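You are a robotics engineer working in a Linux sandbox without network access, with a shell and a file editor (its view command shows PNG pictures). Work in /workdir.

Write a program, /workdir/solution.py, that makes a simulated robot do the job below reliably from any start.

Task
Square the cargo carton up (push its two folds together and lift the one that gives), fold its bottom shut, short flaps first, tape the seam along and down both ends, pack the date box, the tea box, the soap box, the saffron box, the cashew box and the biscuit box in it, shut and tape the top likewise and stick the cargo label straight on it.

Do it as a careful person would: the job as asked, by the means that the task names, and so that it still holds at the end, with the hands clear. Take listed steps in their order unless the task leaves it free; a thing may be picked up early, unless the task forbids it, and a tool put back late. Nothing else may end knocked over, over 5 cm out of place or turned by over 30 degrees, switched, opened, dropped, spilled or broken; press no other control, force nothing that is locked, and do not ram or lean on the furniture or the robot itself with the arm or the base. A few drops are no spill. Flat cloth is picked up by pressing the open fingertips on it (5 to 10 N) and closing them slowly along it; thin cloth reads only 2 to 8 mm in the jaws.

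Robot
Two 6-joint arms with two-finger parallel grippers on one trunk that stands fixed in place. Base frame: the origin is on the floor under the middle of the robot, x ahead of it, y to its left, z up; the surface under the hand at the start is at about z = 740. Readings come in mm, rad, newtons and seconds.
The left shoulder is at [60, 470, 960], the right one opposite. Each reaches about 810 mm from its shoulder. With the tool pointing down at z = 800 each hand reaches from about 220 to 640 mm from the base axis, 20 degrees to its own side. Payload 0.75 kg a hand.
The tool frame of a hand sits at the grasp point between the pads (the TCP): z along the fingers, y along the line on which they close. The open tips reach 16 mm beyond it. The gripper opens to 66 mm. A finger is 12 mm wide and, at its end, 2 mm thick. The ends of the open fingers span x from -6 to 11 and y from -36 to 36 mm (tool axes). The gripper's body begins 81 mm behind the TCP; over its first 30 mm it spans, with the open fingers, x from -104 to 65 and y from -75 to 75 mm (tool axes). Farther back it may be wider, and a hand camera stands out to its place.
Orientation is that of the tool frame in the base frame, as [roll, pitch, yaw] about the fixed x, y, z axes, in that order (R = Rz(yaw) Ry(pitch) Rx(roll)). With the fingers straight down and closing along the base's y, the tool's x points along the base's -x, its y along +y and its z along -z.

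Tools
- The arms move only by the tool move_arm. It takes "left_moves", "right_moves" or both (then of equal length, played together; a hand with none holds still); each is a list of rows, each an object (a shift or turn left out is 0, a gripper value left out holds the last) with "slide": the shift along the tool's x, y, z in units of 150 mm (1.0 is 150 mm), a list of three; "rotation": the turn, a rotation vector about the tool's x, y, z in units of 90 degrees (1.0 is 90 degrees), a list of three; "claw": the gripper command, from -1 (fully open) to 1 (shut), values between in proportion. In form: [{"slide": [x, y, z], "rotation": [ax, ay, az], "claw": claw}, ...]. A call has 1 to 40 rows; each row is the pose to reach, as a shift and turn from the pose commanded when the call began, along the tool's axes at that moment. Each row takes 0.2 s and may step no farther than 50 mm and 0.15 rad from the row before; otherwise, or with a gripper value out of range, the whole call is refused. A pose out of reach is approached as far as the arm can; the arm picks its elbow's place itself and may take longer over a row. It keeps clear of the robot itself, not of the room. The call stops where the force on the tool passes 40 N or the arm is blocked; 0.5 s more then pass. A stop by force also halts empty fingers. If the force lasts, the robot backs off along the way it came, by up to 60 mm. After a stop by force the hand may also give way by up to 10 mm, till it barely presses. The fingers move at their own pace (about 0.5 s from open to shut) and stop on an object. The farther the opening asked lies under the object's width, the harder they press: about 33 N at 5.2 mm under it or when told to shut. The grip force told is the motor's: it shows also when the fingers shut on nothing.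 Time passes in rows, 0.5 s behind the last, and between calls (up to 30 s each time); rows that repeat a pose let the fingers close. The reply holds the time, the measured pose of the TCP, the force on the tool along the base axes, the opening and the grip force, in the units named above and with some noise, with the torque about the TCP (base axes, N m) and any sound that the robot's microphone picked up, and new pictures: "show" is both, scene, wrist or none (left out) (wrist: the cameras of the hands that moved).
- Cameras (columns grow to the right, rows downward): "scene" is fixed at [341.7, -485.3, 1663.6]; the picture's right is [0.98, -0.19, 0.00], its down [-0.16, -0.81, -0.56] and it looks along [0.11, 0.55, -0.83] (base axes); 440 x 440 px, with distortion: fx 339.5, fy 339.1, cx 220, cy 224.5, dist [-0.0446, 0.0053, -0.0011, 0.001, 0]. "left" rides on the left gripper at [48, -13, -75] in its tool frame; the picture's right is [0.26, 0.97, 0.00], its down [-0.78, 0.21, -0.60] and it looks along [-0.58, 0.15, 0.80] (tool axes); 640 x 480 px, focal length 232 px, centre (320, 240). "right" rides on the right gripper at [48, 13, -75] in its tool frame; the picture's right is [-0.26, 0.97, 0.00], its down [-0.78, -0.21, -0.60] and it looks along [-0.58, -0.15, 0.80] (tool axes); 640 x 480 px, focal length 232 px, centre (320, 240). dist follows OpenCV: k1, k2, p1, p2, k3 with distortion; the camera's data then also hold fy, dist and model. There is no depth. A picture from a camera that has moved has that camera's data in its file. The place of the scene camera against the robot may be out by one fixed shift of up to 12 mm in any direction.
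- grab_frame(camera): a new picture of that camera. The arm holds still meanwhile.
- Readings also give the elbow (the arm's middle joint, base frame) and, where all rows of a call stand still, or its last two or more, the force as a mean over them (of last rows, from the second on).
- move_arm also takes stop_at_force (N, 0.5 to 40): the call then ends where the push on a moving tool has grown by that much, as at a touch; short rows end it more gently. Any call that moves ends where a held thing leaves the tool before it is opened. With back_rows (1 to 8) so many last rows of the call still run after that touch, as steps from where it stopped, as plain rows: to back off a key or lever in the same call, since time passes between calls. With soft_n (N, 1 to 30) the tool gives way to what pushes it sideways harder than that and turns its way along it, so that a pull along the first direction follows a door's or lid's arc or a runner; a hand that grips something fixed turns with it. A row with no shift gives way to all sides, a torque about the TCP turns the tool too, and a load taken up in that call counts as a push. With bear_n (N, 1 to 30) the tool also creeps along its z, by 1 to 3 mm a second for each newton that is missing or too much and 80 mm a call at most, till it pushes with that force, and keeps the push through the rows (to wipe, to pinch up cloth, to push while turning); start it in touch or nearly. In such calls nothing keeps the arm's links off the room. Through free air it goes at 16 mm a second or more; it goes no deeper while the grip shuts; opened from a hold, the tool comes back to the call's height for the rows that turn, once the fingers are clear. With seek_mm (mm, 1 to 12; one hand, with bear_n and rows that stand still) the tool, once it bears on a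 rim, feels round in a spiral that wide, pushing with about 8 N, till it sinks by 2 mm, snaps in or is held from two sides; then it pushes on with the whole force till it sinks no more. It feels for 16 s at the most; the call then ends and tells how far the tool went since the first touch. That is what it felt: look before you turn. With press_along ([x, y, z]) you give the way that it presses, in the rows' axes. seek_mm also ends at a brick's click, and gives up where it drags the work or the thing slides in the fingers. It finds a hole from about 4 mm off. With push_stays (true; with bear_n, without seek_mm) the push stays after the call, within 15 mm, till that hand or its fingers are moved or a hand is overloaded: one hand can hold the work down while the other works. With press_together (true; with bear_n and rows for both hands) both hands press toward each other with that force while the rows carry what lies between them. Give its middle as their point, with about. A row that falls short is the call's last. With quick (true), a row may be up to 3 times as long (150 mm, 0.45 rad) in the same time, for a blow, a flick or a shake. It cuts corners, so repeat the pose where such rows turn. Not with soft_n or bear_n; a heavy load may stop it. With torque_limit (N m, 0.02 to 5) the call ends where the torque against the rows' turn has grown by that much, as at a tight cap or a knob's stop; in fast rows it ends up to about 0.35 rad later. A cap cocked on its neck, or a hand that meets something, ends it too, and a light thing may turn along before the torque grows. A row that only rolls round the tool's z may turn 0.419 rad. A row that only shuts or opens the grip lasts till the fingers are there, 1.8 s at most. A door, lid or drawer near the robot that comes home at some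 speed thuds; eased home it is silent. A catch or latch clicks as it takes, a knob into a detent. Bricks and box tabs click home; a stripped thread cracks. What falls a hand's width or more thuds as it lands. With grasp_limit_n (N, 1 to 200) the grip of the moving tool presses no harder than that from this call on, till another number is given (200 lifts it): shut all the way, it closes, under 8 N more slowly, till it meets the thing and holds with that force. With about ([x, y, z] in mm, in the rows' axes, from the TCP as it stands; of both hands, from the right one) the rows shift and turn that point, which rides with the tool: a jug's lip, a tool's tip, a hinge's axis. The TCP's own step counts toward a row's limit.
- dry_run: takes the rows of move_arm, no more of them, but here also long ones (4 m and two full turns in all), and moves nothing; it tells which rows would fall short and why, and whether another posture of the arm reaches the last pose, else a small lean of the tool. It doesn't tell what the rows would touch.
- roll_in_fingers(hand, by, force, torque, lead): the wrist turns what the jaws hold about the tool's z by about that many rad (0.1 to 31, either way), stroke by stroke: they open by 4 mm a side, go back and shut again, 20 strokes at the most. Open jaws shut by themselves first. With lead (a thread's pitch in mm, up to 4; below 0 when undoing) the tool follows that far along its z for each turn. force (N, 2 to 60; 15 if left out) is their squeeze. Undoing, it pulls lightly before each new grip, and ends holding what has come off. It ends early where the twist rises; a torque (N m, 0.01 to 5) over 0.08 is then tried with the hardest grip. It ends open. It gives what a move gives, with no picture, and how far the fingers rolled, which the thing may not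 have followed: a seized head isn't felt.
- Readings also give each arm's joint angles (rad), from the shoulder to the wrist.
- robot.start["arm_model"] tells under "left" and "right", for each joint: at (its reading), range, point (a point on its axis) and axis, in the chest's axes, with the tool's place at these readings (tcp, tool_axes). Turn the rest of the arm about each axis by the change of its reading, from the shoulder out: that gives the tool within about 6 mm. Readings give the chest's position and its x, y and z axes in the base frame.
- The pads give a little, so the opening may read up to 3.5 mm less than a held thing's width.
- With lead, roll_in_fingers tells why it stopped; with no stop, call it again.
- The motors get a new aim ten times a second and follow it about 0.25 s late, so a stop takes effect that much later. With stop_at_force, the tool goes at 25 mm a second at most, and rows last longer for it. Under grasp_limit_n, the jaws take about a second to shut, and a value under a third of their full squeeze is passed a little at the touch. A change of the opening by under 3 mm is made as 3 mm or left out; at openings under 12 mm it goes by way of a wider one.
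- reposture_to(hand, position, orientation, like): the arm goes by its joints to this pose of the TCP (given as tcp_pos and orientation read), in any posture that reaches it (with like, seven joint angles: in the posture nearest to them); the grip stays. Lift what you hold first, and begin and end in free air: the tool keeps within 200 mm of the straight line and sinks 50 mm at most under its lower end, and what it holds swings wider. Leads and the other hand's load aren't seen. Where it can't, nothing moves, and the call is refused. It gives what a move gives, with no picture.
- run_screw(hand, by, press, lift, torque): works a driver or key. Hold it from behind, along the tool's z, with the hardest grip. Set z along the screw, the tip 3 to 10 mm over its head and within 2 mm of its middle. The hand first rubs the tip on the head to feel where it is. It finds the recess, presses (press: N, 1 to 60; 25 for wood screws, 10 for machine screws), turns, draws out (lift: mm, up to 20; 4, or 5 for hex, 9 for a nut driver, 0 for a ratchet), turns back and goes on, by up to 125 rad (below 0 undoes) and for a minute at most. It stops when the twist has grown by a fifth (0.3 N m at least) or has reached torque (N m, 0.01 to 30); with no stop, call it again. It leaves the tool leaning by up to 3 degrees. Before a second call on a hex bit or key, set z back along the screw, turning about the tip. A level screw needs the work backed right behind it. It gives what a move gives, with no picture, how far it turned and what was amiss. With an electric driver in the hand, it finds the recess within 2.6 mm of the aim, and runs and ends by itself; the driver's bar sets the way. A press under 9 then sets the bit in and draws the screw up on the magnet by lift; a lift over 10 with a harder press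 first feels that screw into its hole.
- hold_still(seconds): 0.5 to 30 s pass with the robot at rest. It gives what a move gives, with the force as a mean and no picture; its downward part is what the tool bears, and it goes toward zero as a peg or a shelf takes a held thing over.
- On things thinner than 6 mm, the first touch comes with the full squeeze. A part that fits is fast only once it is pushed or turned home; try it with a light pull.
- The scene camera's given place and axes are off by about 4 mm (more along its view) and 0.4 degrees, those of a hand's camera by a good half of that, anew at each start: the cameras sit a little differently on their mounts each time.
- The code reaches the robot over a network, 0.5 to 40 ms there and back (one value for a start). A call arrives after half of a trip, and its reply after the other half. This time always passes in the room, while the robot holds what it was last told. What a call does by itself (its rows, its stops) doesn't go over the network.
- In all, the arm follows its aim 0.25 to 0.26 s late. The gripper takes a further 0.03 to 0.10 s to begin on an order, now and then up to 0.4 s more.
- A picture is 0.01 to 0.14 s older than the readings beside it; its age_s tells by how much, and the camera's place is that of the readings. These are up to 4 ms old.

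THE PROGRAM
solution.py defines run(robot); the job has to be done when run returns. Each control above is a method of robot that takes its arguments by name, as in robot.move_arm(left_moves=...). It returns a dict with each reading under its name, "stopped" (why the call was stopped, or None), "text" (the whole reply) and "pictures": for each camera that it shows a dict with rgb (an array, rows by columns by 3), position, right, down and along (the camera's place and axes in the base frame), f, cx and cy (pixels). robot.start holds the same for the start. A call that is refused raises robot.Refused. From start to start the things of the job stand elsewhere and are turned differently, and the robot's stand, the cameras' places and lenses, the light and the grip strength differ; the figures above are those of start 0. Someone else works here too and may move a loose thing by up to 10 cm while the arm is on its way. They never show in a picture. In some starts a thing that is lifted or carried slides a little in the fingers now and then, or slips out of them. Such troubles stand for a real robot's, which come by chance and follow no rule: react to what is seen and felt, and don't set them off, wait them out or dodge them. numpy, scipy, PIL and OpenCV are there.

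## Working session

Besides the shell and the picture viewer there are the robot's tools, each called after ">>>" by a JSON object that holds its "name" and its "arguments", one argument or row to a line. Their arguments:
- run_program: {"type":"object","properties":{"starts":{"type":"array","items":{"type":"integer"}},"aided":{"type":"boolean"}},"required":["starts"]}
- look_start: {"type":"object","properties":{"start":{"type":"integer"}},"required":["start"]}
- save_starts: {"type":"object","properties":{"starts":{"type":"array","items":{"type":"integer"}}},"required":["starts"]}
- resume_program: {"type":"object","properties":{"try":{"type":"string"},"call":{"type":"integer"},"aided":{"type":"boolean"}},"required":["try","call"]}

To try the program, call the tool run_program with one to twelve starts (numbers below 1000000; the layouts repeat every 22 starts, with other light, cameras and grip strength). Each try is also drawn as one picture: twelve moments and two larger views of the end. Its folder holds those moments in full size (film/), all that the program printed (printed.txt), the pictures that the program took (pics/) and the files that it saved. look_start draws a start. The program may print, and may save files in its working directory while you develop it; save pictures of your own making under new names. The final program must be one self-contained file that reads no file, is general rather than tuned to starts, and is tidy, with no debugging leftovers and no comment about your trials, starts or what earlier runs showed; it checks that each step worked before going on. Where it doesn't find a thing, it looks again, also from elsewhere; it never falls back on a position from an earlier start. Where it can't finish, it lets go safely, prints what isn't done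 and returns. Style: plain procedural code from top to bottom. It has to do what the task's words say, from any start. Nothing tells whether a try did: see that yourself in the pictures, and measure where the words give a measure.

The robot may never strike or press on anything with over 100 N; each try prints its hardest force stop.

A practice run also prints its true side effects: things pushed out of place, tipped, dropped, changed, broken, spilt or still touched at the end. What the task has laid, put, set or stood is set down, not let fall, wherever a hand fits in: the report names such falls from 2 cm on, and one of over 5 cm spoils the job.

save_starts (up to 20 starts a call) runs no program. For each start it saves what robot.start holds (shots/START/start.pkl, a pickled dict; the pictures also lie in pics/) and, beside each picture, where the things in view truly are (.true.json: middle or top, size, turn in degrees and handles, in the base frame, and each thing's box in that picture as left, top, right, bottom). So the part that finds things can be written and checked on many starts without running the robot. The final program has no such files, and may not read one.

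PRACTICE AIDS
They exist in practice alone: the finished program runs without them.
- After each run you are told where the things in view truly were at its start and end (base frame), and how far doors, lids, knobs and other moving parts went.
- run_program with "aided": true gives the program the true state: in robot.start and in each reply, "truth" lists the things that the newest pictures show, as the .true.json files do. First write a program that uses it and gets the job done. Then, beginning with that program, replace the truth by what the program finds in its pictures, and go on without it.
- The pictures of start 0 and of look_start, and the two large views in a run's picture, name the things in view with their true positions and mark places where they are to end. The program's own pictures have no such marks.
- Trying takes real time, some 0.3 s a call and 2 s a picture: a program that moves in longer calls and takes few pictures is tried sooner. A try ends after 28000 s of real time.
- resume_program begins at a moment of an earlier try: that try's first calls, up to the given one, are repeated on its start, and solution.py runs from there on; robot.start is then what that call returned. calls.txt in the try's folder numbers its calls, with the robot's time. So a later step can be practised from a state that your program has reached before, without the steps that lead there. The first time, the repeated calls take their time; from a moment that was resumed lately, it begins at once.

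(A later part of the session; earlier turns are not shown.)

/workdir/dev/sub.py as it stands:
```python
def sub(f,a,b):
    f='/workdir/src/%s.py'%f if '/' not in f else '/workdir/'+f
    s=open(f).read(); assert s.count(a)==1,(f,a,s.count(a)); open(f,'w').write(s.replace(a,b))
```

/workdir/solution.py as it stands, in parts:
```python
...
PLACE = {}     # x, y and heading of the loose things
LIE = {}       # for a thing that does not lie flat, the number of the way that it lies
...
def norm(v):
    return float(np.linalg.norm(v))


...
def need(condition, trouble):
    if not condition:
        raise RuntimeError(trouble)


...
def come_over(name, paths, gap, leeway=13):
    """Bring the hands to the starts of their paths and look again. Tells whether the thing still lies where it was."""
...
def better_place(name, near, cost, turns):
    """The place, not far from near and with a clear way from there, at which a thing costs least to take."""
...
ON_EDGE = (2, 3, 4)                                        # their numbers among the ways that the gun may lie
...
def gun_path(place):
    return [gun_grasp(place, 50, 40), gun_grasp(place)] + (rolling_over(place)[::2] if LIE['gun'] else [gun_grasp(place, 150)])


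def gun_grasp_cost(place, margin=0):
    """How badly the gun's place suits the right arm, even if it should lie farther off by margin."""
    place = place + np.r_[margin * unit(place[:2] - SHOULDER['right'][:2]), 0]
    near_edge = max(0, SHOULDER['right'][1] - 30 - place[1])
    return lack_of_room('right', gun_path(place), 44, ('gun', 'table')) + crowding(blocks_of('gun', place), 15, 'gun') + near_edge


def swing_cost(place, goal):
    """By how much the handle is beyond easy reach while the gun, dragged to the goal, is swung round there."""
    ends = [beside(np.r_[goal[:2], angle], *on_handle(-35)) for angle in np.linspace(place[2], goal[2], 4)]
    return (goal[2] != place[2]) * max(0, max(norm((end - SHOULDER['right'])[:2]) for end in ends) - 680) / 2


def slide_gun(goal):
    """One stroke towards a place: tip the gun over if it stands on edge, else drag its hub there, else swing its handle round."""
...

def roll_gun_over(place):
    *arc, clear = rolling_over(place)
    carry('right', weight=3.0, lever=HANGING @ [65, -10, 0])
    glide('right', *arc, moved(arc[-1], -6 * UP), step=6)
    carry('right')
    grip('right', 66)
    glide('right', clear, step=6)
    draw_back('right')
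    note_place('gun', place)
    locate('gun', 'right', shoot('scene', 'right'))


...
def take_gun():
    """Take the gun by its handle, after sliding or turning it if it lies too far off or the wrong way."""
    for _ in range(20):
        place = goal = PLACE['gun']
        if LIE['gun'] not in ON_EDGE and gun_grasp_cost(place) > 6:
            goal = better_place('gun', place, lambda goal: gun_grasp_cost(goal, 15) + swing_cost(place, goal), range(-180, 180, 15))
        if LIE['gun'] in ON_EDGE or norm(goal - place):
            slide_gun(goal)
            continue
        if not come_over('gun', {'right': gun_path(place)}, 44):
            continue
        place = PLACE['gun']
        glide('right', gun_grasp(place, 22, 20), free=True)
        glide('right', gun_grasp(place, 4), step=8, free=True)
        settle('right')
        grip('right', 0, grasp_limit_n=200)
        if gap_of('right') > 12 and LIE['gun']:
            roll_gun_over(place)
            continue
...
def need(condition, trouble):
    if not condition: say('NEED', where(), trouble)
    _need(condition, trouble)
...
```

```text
truly, at the start (base frame, mm): cargo carton middle [470.0, 135.0, 742.0], turned -90.0 degrees; date box middle [479.0, 538.0, 758.0], turned 166.0 degrees; cargo carton inside top [425.0, 135.0, 828.0], turned -90.0 degrees; tea box middle [357.0, 393.0, 760.0], turned 179.0 degrees; soap box middle [395.0, 310.0, 755.0], turned -21.0 degrees; saffron box middle [651.0, 513.0, 751.0], turned -160.0 degrees; cashew box middle [545.0, 437.0, 759.0], turned -111.0 degrees; biscuit box middle [653.0, 427.0, 757.0], turned 173.0 degrees; cargo label middle [370.0, -265.0, 815.0], turned -90.0 degrees; cargo carton back bottom flap middle [376.0, -35.0, 752.0], turned to 0.0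 degrees (shut 90.0, open 0.0); cargo carton front bottom flap middle [376.0, 135.0, 742.0], turned to 0.0 degrees (shut 90.0, open 0.0); cargo carton back wall middle [470.0, -35.0, 752.0], turned to 178.0 degrees (shut 90.0, open 0.0); cargo carton left bottom flap middle [380.0, 170.0, 749.0], turned to 0.0 degrees (shut 90.0, open 0.0); cargo carton left wall middle [470.0, 170.0, 749.0], turned to 2.0 degrees (shut 90.0, open 0.0); label feeder middle [396.0, -265.0, 777.0], turned -90.0 degrees; cargo carton back top flap middle [564.0, -35.0, 752.0], turned to 0.0 degrees (shut 90.0, open 0.0)
truly, at the end (base frame, mm): cargo carton middle [338.0, -115.0, 876.0], turned -32.0 degrees; date box middle [479.0, 538.0, 758.0], turned 166.0 degrees; cargo carton inside top [384.0, -42.0, 921.0], turned -32.0 degrees; tea box middle [357.0, 393.0, 760.0], turned 179.0 degrees; soap box middle [395.0, 310.0, 755.0], turned -21.0 degrees; saffron box middle [651.0, 513.0, 751.0], turned -160.0 degrees; cashew box middle [545.0, 437.0, 759.0], turned -111.0 degrees; biscuit box middle [653.0, 427.0, 757.0], turned 173.0 degrees; cargo label middle [370.0, -265.0, 815.0], turned -90.0 degrees; cargo carton right wall middle [490.0, -108.0, 876.0], turned to 87.8 degrees (shut 90.0, open 0.0); cargo carton right bottom flap middle [454.0, -84.0, 923.0], turned to 90.0 degrees (shut 90.0, open 0.0); cargo carton front bottom flap middle [361.0, -79.0, 927.0], turned to 90.2 degrees (shut 90.0, open 0.0); cargo carton right top flap middle [490.0, -108.0, 787.0], turned to 0.0 degrees (shut 90.0, open 0.0); label feeder middle [396.0, -265.0, 777.0], turned -90.0 degrees; cargo carton back bottom flap middle [412.0, -8.0, 927.0], turned to 90.3 degrees (shut 90.0, open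 0.0); red tape gun middle [622.0, -371.0, 769.0], turned 81.0 degrees
truly, parts that move: cargo carton back bottom flap turns from 90 (shut) to 0 (open) degrees: 0 at the start, -2.5 to 90.3 on the way, 90.3 at the end; cargo carton front bottom flap turns from 90 (shut) to 0 (open) degrees: 0 at the start, -1.5 to 90.3 on the way, 90.2 at the end; cargo carton back wall turns from 90 (shut) to 0 (open) degrees: 178 at the start, 45 to 178 on the way, 92.2 at the end; cargo carton left bottom flap turns from 90 (shut) to 0 (open) degrees: 0 at the start, 0 to 112.8 on the way, 90 at the end; cargo carton left wall turns from 90 (shut) to 0 (open) degrees: 2 at the start, 2 to 109.5 on the way, 87.8 at the end; cargo carton back top flap turns from 90 (shut) to 0 (open) degrees: 0 at the start, -5.3 to 0 on the way, -0.4 at the end; cargo carton left top flap turns from 90 (shut) to 0 (open) degrees: 0 at the start, 0 to 0 on the way, -0 at the end; cargo carton front top flap turns from 90 (shut) to 0 (open) degrees: 0 at the start, 0 to 11.7 on the way, 0.6 at the end
Taping is broken off, as the tape gun slipped.

start 113: the program ran to its end; ended at 795 s after 286 calls; force stops 0; side effects: none; picture: runs/106_start113/film.png
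truly, at the start (base frame, mm): cargo carton middle [370.0, 135.0, 742.0], turned -90.0 degrees; date box middle [521.0, 504.0, 758.0], turned 2.0 degrees; cargo carton inside top [325.0, 135.0, 828.0], turned -90.0 degrees; tea box middle [239.0, 525.0, 760.0], turned 174.0 degrees; soap box middle [248.0, 326.0, 755.0], turned -170.0 degrees; saffron box middle [358.0, 539.0, 751.0], turned 24.0 degrees; cashew box middle [583.0, 352.0, 759.0], turned -19.0 degrees; biscuit box middle [385.0, 344.0, 757.0], turned 34.0 degrees; cargo label middle [270.0, -265.0, 815.0], turned -90.0 degrees; cargo carton back bottom flap middle [276.0, -35.0, 752.0], turned to 0.0 degrees (shut 90.0, open 0.0); cargo carton front bottom flap middle [276.0, 135.0, 742.0], turned to 0.0 degrees (shut 90.0, open 0.0); cargo carton back wall middle [370.0, -35.0, 752.0], turned to 178.0 degrees (shut 90.0, open 0.0); cargo carton left bottom flap middle [280.0, 170.0, 749.0], turned to 0.0 degrees (shut 90.0, open 0.0); cargo carton left wall middle [370.0, 170.0, 749.0], turned to 2.0 degrees (shut 90.0, open 0.0); cargo carton back top flap middle [464.0, -35.0, 752.0], turned to 0.0 degrees (shut 90.0, open 0.0); cargo carton front top flap middle [464.0, 135.0, 742.0], turned to 0.0 degrees (shut 90.0, open 0.0)
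truly, at the end (base frame, mm): cargo carton middle [348.0, -105.0, 876.0], turned -33.0 degrees; date box middle [521.0, 504.0, 758.0], turned 2.0 degrees; cargo carton inside top [395.0, -32.0, 921.0], turned -33.0 degrees; tea box middle [239.0, 525.0, 760.0], turned 174.0 degrees; soap box middle [248.0, 326.0, 755.0], turned -170.0 degrees; saffron box middle [358.0, 539.0, 751.0], turned 24.0 degrees; cashew box middle [583.0, 352.0, 759.0], turned -19.0 degrees; biscuit box middle [385.0, 344.0, 757.0], turned 34.0 degrees; cargo label middle [270.0, -265.0, 815.0], turned -90.0 degrees; cargo carton right bottom flap middle [464.0, -75.0, 923.0], turned to 90.0 degrees (shut 90.0, open 0.0); cargo carton right wall middle [500.0, -100.0, 876.0], turned to 87.8 degrees (shut 90.0, open 0.0); cargo carton front bottom flap middle [371.0, -69.0, 927.0], turned to 90.2 degrees (shut 90.0, open 0.0); cargo carton back bottom flap middle [424.0, 1.0, 927.0], turned to 90.3 degrees (shut 90.0, open 0.0); cargo carton right top flap middle [500.0, -100.0, 787.0], turned to -0.0 degrees (shut 90.0, open 0.0); cargo carton back wall middle [447.0, 37.0, 876.0], turned to 92.2 degrees (shut 90.0, open 0.0); red tape gun middle [521.0, -374.0, 769.0], turned 80.0 degrees
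truly, parts that move: cargo carton back bottom flap turns from 90 (shut) to 0 (open) degrees: 0 at the start, -2.6 to 90.3 on the way, 90.3 at the end; cargo carton front bottom flap turns from 90 (shut) to 0 (open) degrees: 0 at the start, -1.5 to 90.3 on the way, 90.2 at the end; cargo carton back wall turns from 90 (shut) to 0 (open) degrees: 178 at the start, 45 to 178 on the way, 92.2 at the end; cargo carton left bottom flap turns from 90 (shut) to 0 (open) degrees: 0 at the start, 0 to 112 on the way, 90 at the end; cargo carton left wall turns from 90 (shut) to 0 (open) degrees: 2 at the start, 2 to 108.8 on the way, 87.8 at the end; cargo carton back top flap turns from 90 (shut) to 0 (open) degrees: 0 at the start, -1.6 to 0.1 on the way, -0.9 at the end; cargo carton front top flap turns from 90 (shut) to 0 (open) degrees: 0 at the start, 0 to 5.1 on the way, 0.4 at the end; cargo carton left top flap turns from 90 (shut) to 0 (open) degrees: 0 at the start, 0 to 0 on the way, 0 at the end
Taping is broken off, as the tape gun slipped.

start 126: the program ran to its end; ended at 899 s after 285 calls; force stops 0; side effects: none; picture: runs/106_start126/film.png
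truly, at the start (base frame, mm): cargo carton middle [379.0, 94.0, 742.0], turned -62.0 degrees; date box middle [321.0, 297.0, 758.0], turned -12.0 degrees; cargo carton inside top [340.0, 73.0, 828.0], turned -62.0 degrees; tea box middle [330.0, 413.0, 760.0], turned -136.0 degrees; soap box middle [448.0, 299.0, 755.0], turned 9.0 degrees; saffron box middle [430.0, 470.0, 751.0], turned -7.0 degrees; cashew box middle [532.0, 422.0, 759.0], turned -59.0 degrees; biscuit box middle [701.0, 401.0, 757.0], turned -116.0 degrees; cargo label middle [303.0, -315.0, 815.0], turned -76.0 degrees; cargo carton front bottom flap middle [296.0, 50.0, 742.0], turned to 0.0 degrees (shut 90.0, open 0.0); cargo carton left bottom flap middle [283.0, 82.0, 749.0], turned to 0.0 degrees (shut 90.0, open 0.0); cargo carton left wall middle [362.0, 125.0, 749.0], turned to 2.0 degrees (shut 90.0, open 0.0); cargo carton back bottom flap middle [377.0, -100.0, 752.0], turned to 0.0 degrees (shut 90.0, open 0.0); cargo carton back wall middle [460.0, -55.0, 752.0], turned to 178.0 degrees (shut 90.0, open 0.0); cargo carton front top flap middle [461.0, 139.0, 742.0], turned to 0.0 degrees (shut 90.0, open 0.0); cargo carton left top flap middle [441.0, 168.0, 749.0], turned to 0.0 degrees (shut 90.0, open 0.0)
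truly, at the end (base frame, mm): cargo carton middle [337.0, -103.0, 876.0], turned -33.0 degrees; cargo carton inside top [385.0, -30.0, 921.0], turned -33.0 degrees; tea box middle [330.0, 413.0, 760.0], turned -136.0 degrees; saffron box middle [430.0, 470.0, 751.0], turned -7.0 degrees; cashew box middle [532.0, 422.0, 759.0], turned -59.0 degrees; biscuit box middle [701.0, 401.0, 757.0], turned -116.0 degrees; cargo label middle [303.0, -315.0, 815.0], turned -76.0 degrees; cargo carton right bottom flap middle [454.0, -73.0, 923.0], turned to 90.0 degrees (shut 90.0, open 0.0); cargo carton right wall middle [489.0, -98.0, 876.0], turned to 88.0 degrees (shut 90.0, open 0.0); cargo carton front bottom flap middle [361.0, -67.0, 927.0], turned to 90.2 degrees (shut 90.0, open 0.0); cargo carton back bottom flap middle [413.0, 3.0, 927.0], turned to 90.3 degrees (shut 90.0, open 0.0); cargo carton right top flap middle [489.0, -98.0, 787.0], turned to -0.0 degrees (shut 90.0, open 0.0); cargo carton back wall middle [437.0, 40.0, 876.0], turned to 92.0 degrees (shut 90.0, open 0.0); cargo carton left bottom flap middle [320.0, 10.0, 923.0], turned to 90.0 degrees (shut 90.0, open 0.0); red tape gun middle [533.0, -385.0, 769.0], turned 71.0 degrees; label feeder middle [328.0, -309.0, 777.0], turned -76.0 degrees
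truly, parts that move: cargo carton front bottom flap turns from 90 (shut) to 0 (open) degrees: 0 at the start, -1.5 to 90.3 on the way, 90.2 at the end; cargo carton left bottom flap turns from 90 (shut) to 0 (open) degrees: 0 at the start, 0 to 113.4 on the way, 90 at the end; cargo carton left wall turns from 90 (shut) to 0 (open) degrees: 2 at the start, 2 to 109 on the way, 88 at the end; cargo carton back bottom flap turns from 90 (shut) to 0 (open) degrees: 0 at the start, -2.6 to 90.3 on the way, 90.3 at the end; cargo carton back wall turns from 90 (shut) to 0 (open) degrees: 178 at the start, 45 to 178 on the way, 92 at the end; cargo carton front top flap turns from 90 (shut) to 0 (open) degrees: 0 at the start, 0 to 6.1 on the way, 0.4 at the end; cargo carton left top flap turns from 90 (shut) to 0 (open) degrees: 0 at the start, 0 to 0 on the way, 0 at the end; cargo carton back top flap turns from 90 (shut) to 0 (open) degrees: 0 at the start, -0.7 to 1 on the way, 1 at the end
Taping is broken off, as the tape gun slipped.
```

```bash
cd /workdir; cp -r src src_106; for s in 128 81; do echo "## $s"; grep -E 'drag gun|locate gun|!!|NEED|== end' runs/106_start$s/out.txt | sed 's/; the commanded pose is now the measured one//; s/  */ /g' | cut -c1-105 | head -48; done
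```

```text
## 128
147 locate gun lie 0 [ 509.2 -356.3 87.8] off 3 err [-4.6 4.8 -0.2] calls 2
158 !! DROP lay_tape/travel/emulate:2175 13 28 [ 587.7 -357.5 1012.5]
158 NEED tape_seam/lay_tape/need:2073 the tape gun slipped
167 locate gun lie 1 [ 476.8 -483.2 140.8] off inf err [-12.6 1.5 -1.2] calls 2
185 drag gun [ 476.8 -483.2 140.8] [ 436.8 -443.2 140.8]
190 locate gun lie 1 [ 480.1 -483.3 140.1] off 3 err [-10.4 0.4 -1.9] calls 2
199 locate gun lie 1 [ 438.7 -445.5 141.9] off 3 err [-11.8 1.7 -1.1] calls 2
199 drag gun [ 438.7 -445.5 141.9] [ 498.7 -465.5 141.9]
204 locate gun lie 1 [ 441. -445.4 141.5] off 2 err [-10.2 1.2 -1.5] calls 2
213 locate gun lie 1 [ 498.3 -462.1 142.7] off 3 err [-11.8 2.2 -1.3] calls 2
213 drag gun [ 498.3 -462.1 142.7] [ 438.3 -422.1 142.7]
218 locate gun lie 1 [ 500.6 -462.3 142. ] off 2 err [-10.8 0.9 -2. ] calls 2
232 locate gun lie 1 [ 444.3 -423.1 143.3] off 6 err [-9.8 1.1 -1.7] calls 7
232 drag gun [ 444.3 -423.1 143.3] [ 524.3 -483.1 143.3]
242 locate gun lie 1 [ 443.4 -423.4 143.4] off 1 err [-10.4 1.1 -1.6] calls 7
251 locate gun lie 1 [ 522.9 -474.8 144. ] off 8 err [-11.1 3.4 -1. ] calls 2
251 drag gun [ 522.9 -474.8 144. ] [ 542.9 -374.8 144. ]
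256 locate gun lie 1 [ 523.9 -475.7 143. ] off 2 err [-11.7 1.1 -2. ] calls 2
263 locate gun lie 1 [ 542.8 -374.6 145.3] off 1 err [-11. 2.6 -0.7] calls 0
263 drag gun [ 542.8 -374.6 145.3] [ 542.8 -354.6 145.3]
268 locate gun lie 1 [ 543.9 -375.4 144.9] off 1 err [-10.5 1.2 -1.1] calls 2
277 locate gun lie 1 [ 544.7 -362.3 145.9] off 8 err [-10.1 1.9 -1.1] calls 2
277 drag gun [ 544.7 -362.3 145.9] [ 544.7 -342.3 145.9]
282 locate gun lie 1 [ 544.9 -362.1 145.8] off 0 err [-10. 2. -1.2] calls 2
291 locate gun lie 1 [ 547.5 -347.8 145.7] off 6 err [-9.7 2. -1.3] calls 2
291 drag gun [ 547.5 -347.8 145.7] [ 547.5 -347.8 94.7]
303 locate gun lie 1 [ 550.2 -349.4 146.1] off 3 err [-6.3 1.1 -0.9] calls 9
310 locate gun lie 1 [ 556.1 -358.9 93.3] off 14 err [-6.6 5.9 -1.7] calls 0
310 drag gun [ 556.1 -358.9 93.3] [ 556.1 -298.9 93.3]
313 locate gun lie 1 [ 554.5 -361.6 93.7] off 3 err [-7.2 3.1 -1.3] calls 0
319 drag gun [ 557.9 -303.7 93.5] [ 557.9 -283.7 93.5]
328 drag gun [ 560.1 -286. 93.5] [ 560.1 -286. 42.5]
333 locate gun lie 1 [ 560.2 -285.8 93.4] off 0 err [-4.3 4. -0.6] calls 2
342 locate gun lie 1 [ 557.7 -300. 40.8] off 14 err [ 0.5 4.4 -1.2] calls 2
364 locate gun lie 0 [ 575.9 -327.2 51.8] off inf err [ 0.8 3.3 -0.2] calls 9
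364 drag gun [ 575.9 -327.2 51.8] [ 515.9 -367.2 51.8]
369 locate gun lie 0 [ 574.9 -326.3 51.7] off 1 err [-0.4 4.3 -0.3] calls 2
378 locate gun lie 0 [ 517.5 -366.2 50.1] off 3 err [-1. 5. -0.9] calls 2
419 !! put_gun_down/travel/travel:481 stopped in row 37 (right hand): the held thing left the tool heard:
425 locate gun lie 1 [ 470.7 -521.1 145.9] off inf err [-12.1 2.1 -1.1] calls 2
434 drag gun [ 470.7 -521.1 145.9] [ 430.7 -421.1 145.9]
437 locate gun lie 1 [ 473.8 -520.7 145.7] off 3 err [-9.4 2.1 -1.3] calls 0
445 locate gun lie 1 [ 435.1 -423. 141.3] off 7 err [-11.4 2.3 -0.7] calls 2
445 drag gun [ 435.1 -423. 141.3] [ 535.1 -483. 141.3]
450 locate gun lie 1 [ 437.7 -424.4 140.5] off 3 err [-10.2 -0.2 -1.5] calls 2
457 locate gun lie 1 [ 534.6 -479.5 140.1] off 4 err [-13. -0.8 -2.9] calls 0
457 drag gun [ 534.6 -479.5 140.1] [ 534.6 -399.5 140.1]
462 locate gun lie 1 [ 532.8 -480.4 141.6] off 3 err [-12.2 0.3 -1.4] calls 2
## 81
51 locate gun lie 0 [ 525. -331.7 80.7] off inf err [6.3 5.5 0.7] calls 0
156 !! lay_tape/travel/emulate:2174 None heard: thud
158 !! DROP lay_tape/travel/emulate:2175 23 29 [ 590.8 -278.2 1109.5]
158 NEED tape_seam/lay_tape/need:2073 the tape gun slipped
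184 locate gun lie 4 [ 601.9 -180.1 128.1] off inf err [-6.9 6.6 -1.9] calls 19
202 drag gun [ 601.9 -180.1 128.1] [ 668.7 -127.6 128.1]
207 locate gun lie 4 [ 601.7 -181. 128.2] off 1 err [-7. 5.7 -1.8] calls 2
216 locate gun lie 4 [ 608.4 -171.2 113.7] off 76 err [-5.5 6.2 -2.3] calls 2
216 drag gun [ 608.4 -171.2 113.7] [ 686.2 -137. 113.7]
221 locate gun lie 4 [ 608.7 -170.6 113.7] off 1 err [-5.2 6.8 -2.3] calls 2
228 locate gun lie 4 [ 658.2 -156.1 129.2] off 37 err [-1.8 4.2 -4.8] calls 0
228 drag gun [ 658.2 -156.1 129.2] [ 724.1 -102.4 129.2]
231 locate gun lie 4 [ 650.9 -145.9 131.2] off 13 err [-7.6 15.7 -2.8] calls 0
264 locate gun lie 0 [ 652.5 -136.2 155.5] off inf err [40.8 34.9 23.5] calls 27
264 drag gun [ 652.5 -136.2 155.5] [ 492.5 -256.2 155.5]
269 locate gun lie 0 [ 629.2 -144.6 118.3] off 45 err [0.2 2.6 0.3] calls 2
269 drag gun [ 629.2 -144.6 118.3] [ 489.2 -224.6 118.3]
281 locate gun lie 0 [ 629.5 -141.7 118.3] off 3 err [0.6 5.6 0.3] calls 9
290 locate gun lie 0 [ 495.4 -226.4 117.9] off 7 err [1.8 4.3 0.9] calls 2
290 drag gun [ 495.4 -226.4 117.9] [ 515.4 -246.4 117.9]
295 locate gun lie 0 [ 495.2 -226.3 118. ] off 0 err [1.7 4.6 1. ] calls 2
304 locate gun lie 0 [ 515.2 -246.2 117. ] off 1 err [2. 4.3 0. ] calls 2
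304 drag gun [ 515.2 -246.2 117. ] [ 515.2 -246.2 96. ]
309 locate gun lie 0 [ 514.2 -246.8 117.1] off 1 err [1.2 3.8 0.1] calls 2
318 locate gun lie 0 [ 513.4 -245.7 98.5] off 3 err [2.5 4.3 0.5] calls 2
323 locate gun lie 0 [ 514.2 -245.9 98.5] off 1 err [3.3 4.2 0.5] calls 2
364 !! put_gun_down/travel/travel:481 None heard: snap
380 == end 1551 s, cpu 939
```

```bash
cd /workdir && cat > /tmp/e.py <<'E'
exec(open('/workdir/dev/sub.py').read())
sub('p6','''def roll_gun_over(place):''','''def make_gun_handy():
    """Tip, drag and swing the gun till it lies well for the right hand, or as well as it can."""
    for _ in range(8):
        place, lie = PLACE['gun'], LIE['gun']
        if lie in ON_EDGE:
            slide_gun(place)
            continue
        if gun_grasp_cost(place) <= 6:
            return
        goal = better_place('gun', place, lambda goal: gun_grasp_cost(goal, 15) + swing_cost(place, goal), range(-180, 180, 15))
        if not norm(goal - place):
            return
        for _ in range(6):
            slide_gun(goal)
            if LIE['gun'] != lie or norm(PLACE['gun'] - goal) < 20 or gun_grasp_cost(PLACE['gun']) <= 6:
                break
    need(LIE['gun'] not in ON_EDGE, 'the tape gun cannot be laid flat')


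def roll_gun_over(place):''')
sub('p6','''    """Take the gun by its handle, after sliding or turning it if it lies too far off or the wrong way."""
    for _ in range(20):
        place = goal = PLACE['gun']
        if LIE['gun'] not in ON_EDGE and gun_grasp_cost(place) > 6:
            goal = better_place('gun', place, lambda goal: gun_grasp_cost(goal, 15) + swing_cost(place, goal), range(-180, 180, 15))
        if LIE['gun'] in ON_EDGE or norm(goal - place):
            slide_gun(goal)
            continue
        if not come_over('gun', {'right': gun_path(place)}, 44):
''','''    """Take the gun by its handle, after rolling it over if it lies upside down."""
    for _ in range(12):
        make_gun_handy()
        if not come_over('gun', {'right': gun_path(PLACE['gun'])}, 44):
''')
E
python3 /tmp/e.py; python3 dev/dr.py all 2>&1 | grep "FAIL\|Error" | cut -c1-200; cat src/p?.py > solution.py; python3 -m py_compile solution.py; python3 -m pyflakes solution.py 2>&1 | head; cat src/p9.py
```

```text
TypeError: 'int' object is not subscriptable
python3.13: No module named pyflakes
# ---------------------------------------------------------------- the job

def let_go():
    """Put back what the hands hold, open them and draw them away."""
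    for hand in HANDS:
        try:
            resync(hand)
            if len(ARM[hand]['held']):
                travel(hand, moved(ARM[hand]['taken'], 80 * UP), ARM[hand]['taken'])
                glide(hand, ARM[hand]['taken'], step=6)
            carry(hand)
            grip(hand, min(66, gap_of(hand) + 20))
            draw_back(hand)
            park(hand)
        except Exception as trouble:
            print('The %s hand is not drawn away: %s' % (hand, trouble))


STEPS = [('finding the things', survey), ('squaring the carton', square), ('standing it bottom up', stand_up),
         ('shutting the bottom', shut_flaps), ('taping the bottom', tape_seam), ('turning it over', turn_over),
         ('packing', pack), ('turning it for shutting', slide_carton), ('shutting the top', shut_flaps), ('taping the top', tape_seam),
         ('labelling', label_carton), ('putting the tape gun back', return_gun)]


def run(robot):
    LINK.update(robot=robot, reply=robot.start)
    for number, (_, step) in enumerate(STEPS):
        try:
            step()
        except Exception as trouble:
            print('Stopped, as %s. Not done: %s.' % (trouble, ', '.join(name for name, _ in STEPS[number:])))
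            let_go()
            return
    for hand in HANDS:
        park(hand)
    print('The carton is packed, taped and labelled.')
```

```bash
cd /workdir; ls; wc -l src/p?.py solution.py; cat src/p?.py | cmp - solution.py && echo same
```

```text
__pycache__
dev
m1.png
m2.png
pics
runs
shots
solution.py
src
src_085
src_088
src_089
src_091
src_095
src_099
src_100
src_104
src_105
src_106
start0
v.png
   498 src/p1.py
   367 src/p2.py
   209 src/p3.py
   217 src/p4.py
   140 src/p5.py
   274 src/p6.py
   183 src/p7.py
   121 src/p8.py
    36 src/p9.py
  2045 solution.py
  4090 total
same
```

```bash
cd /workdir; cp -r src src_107
```

```text
(no output)
```

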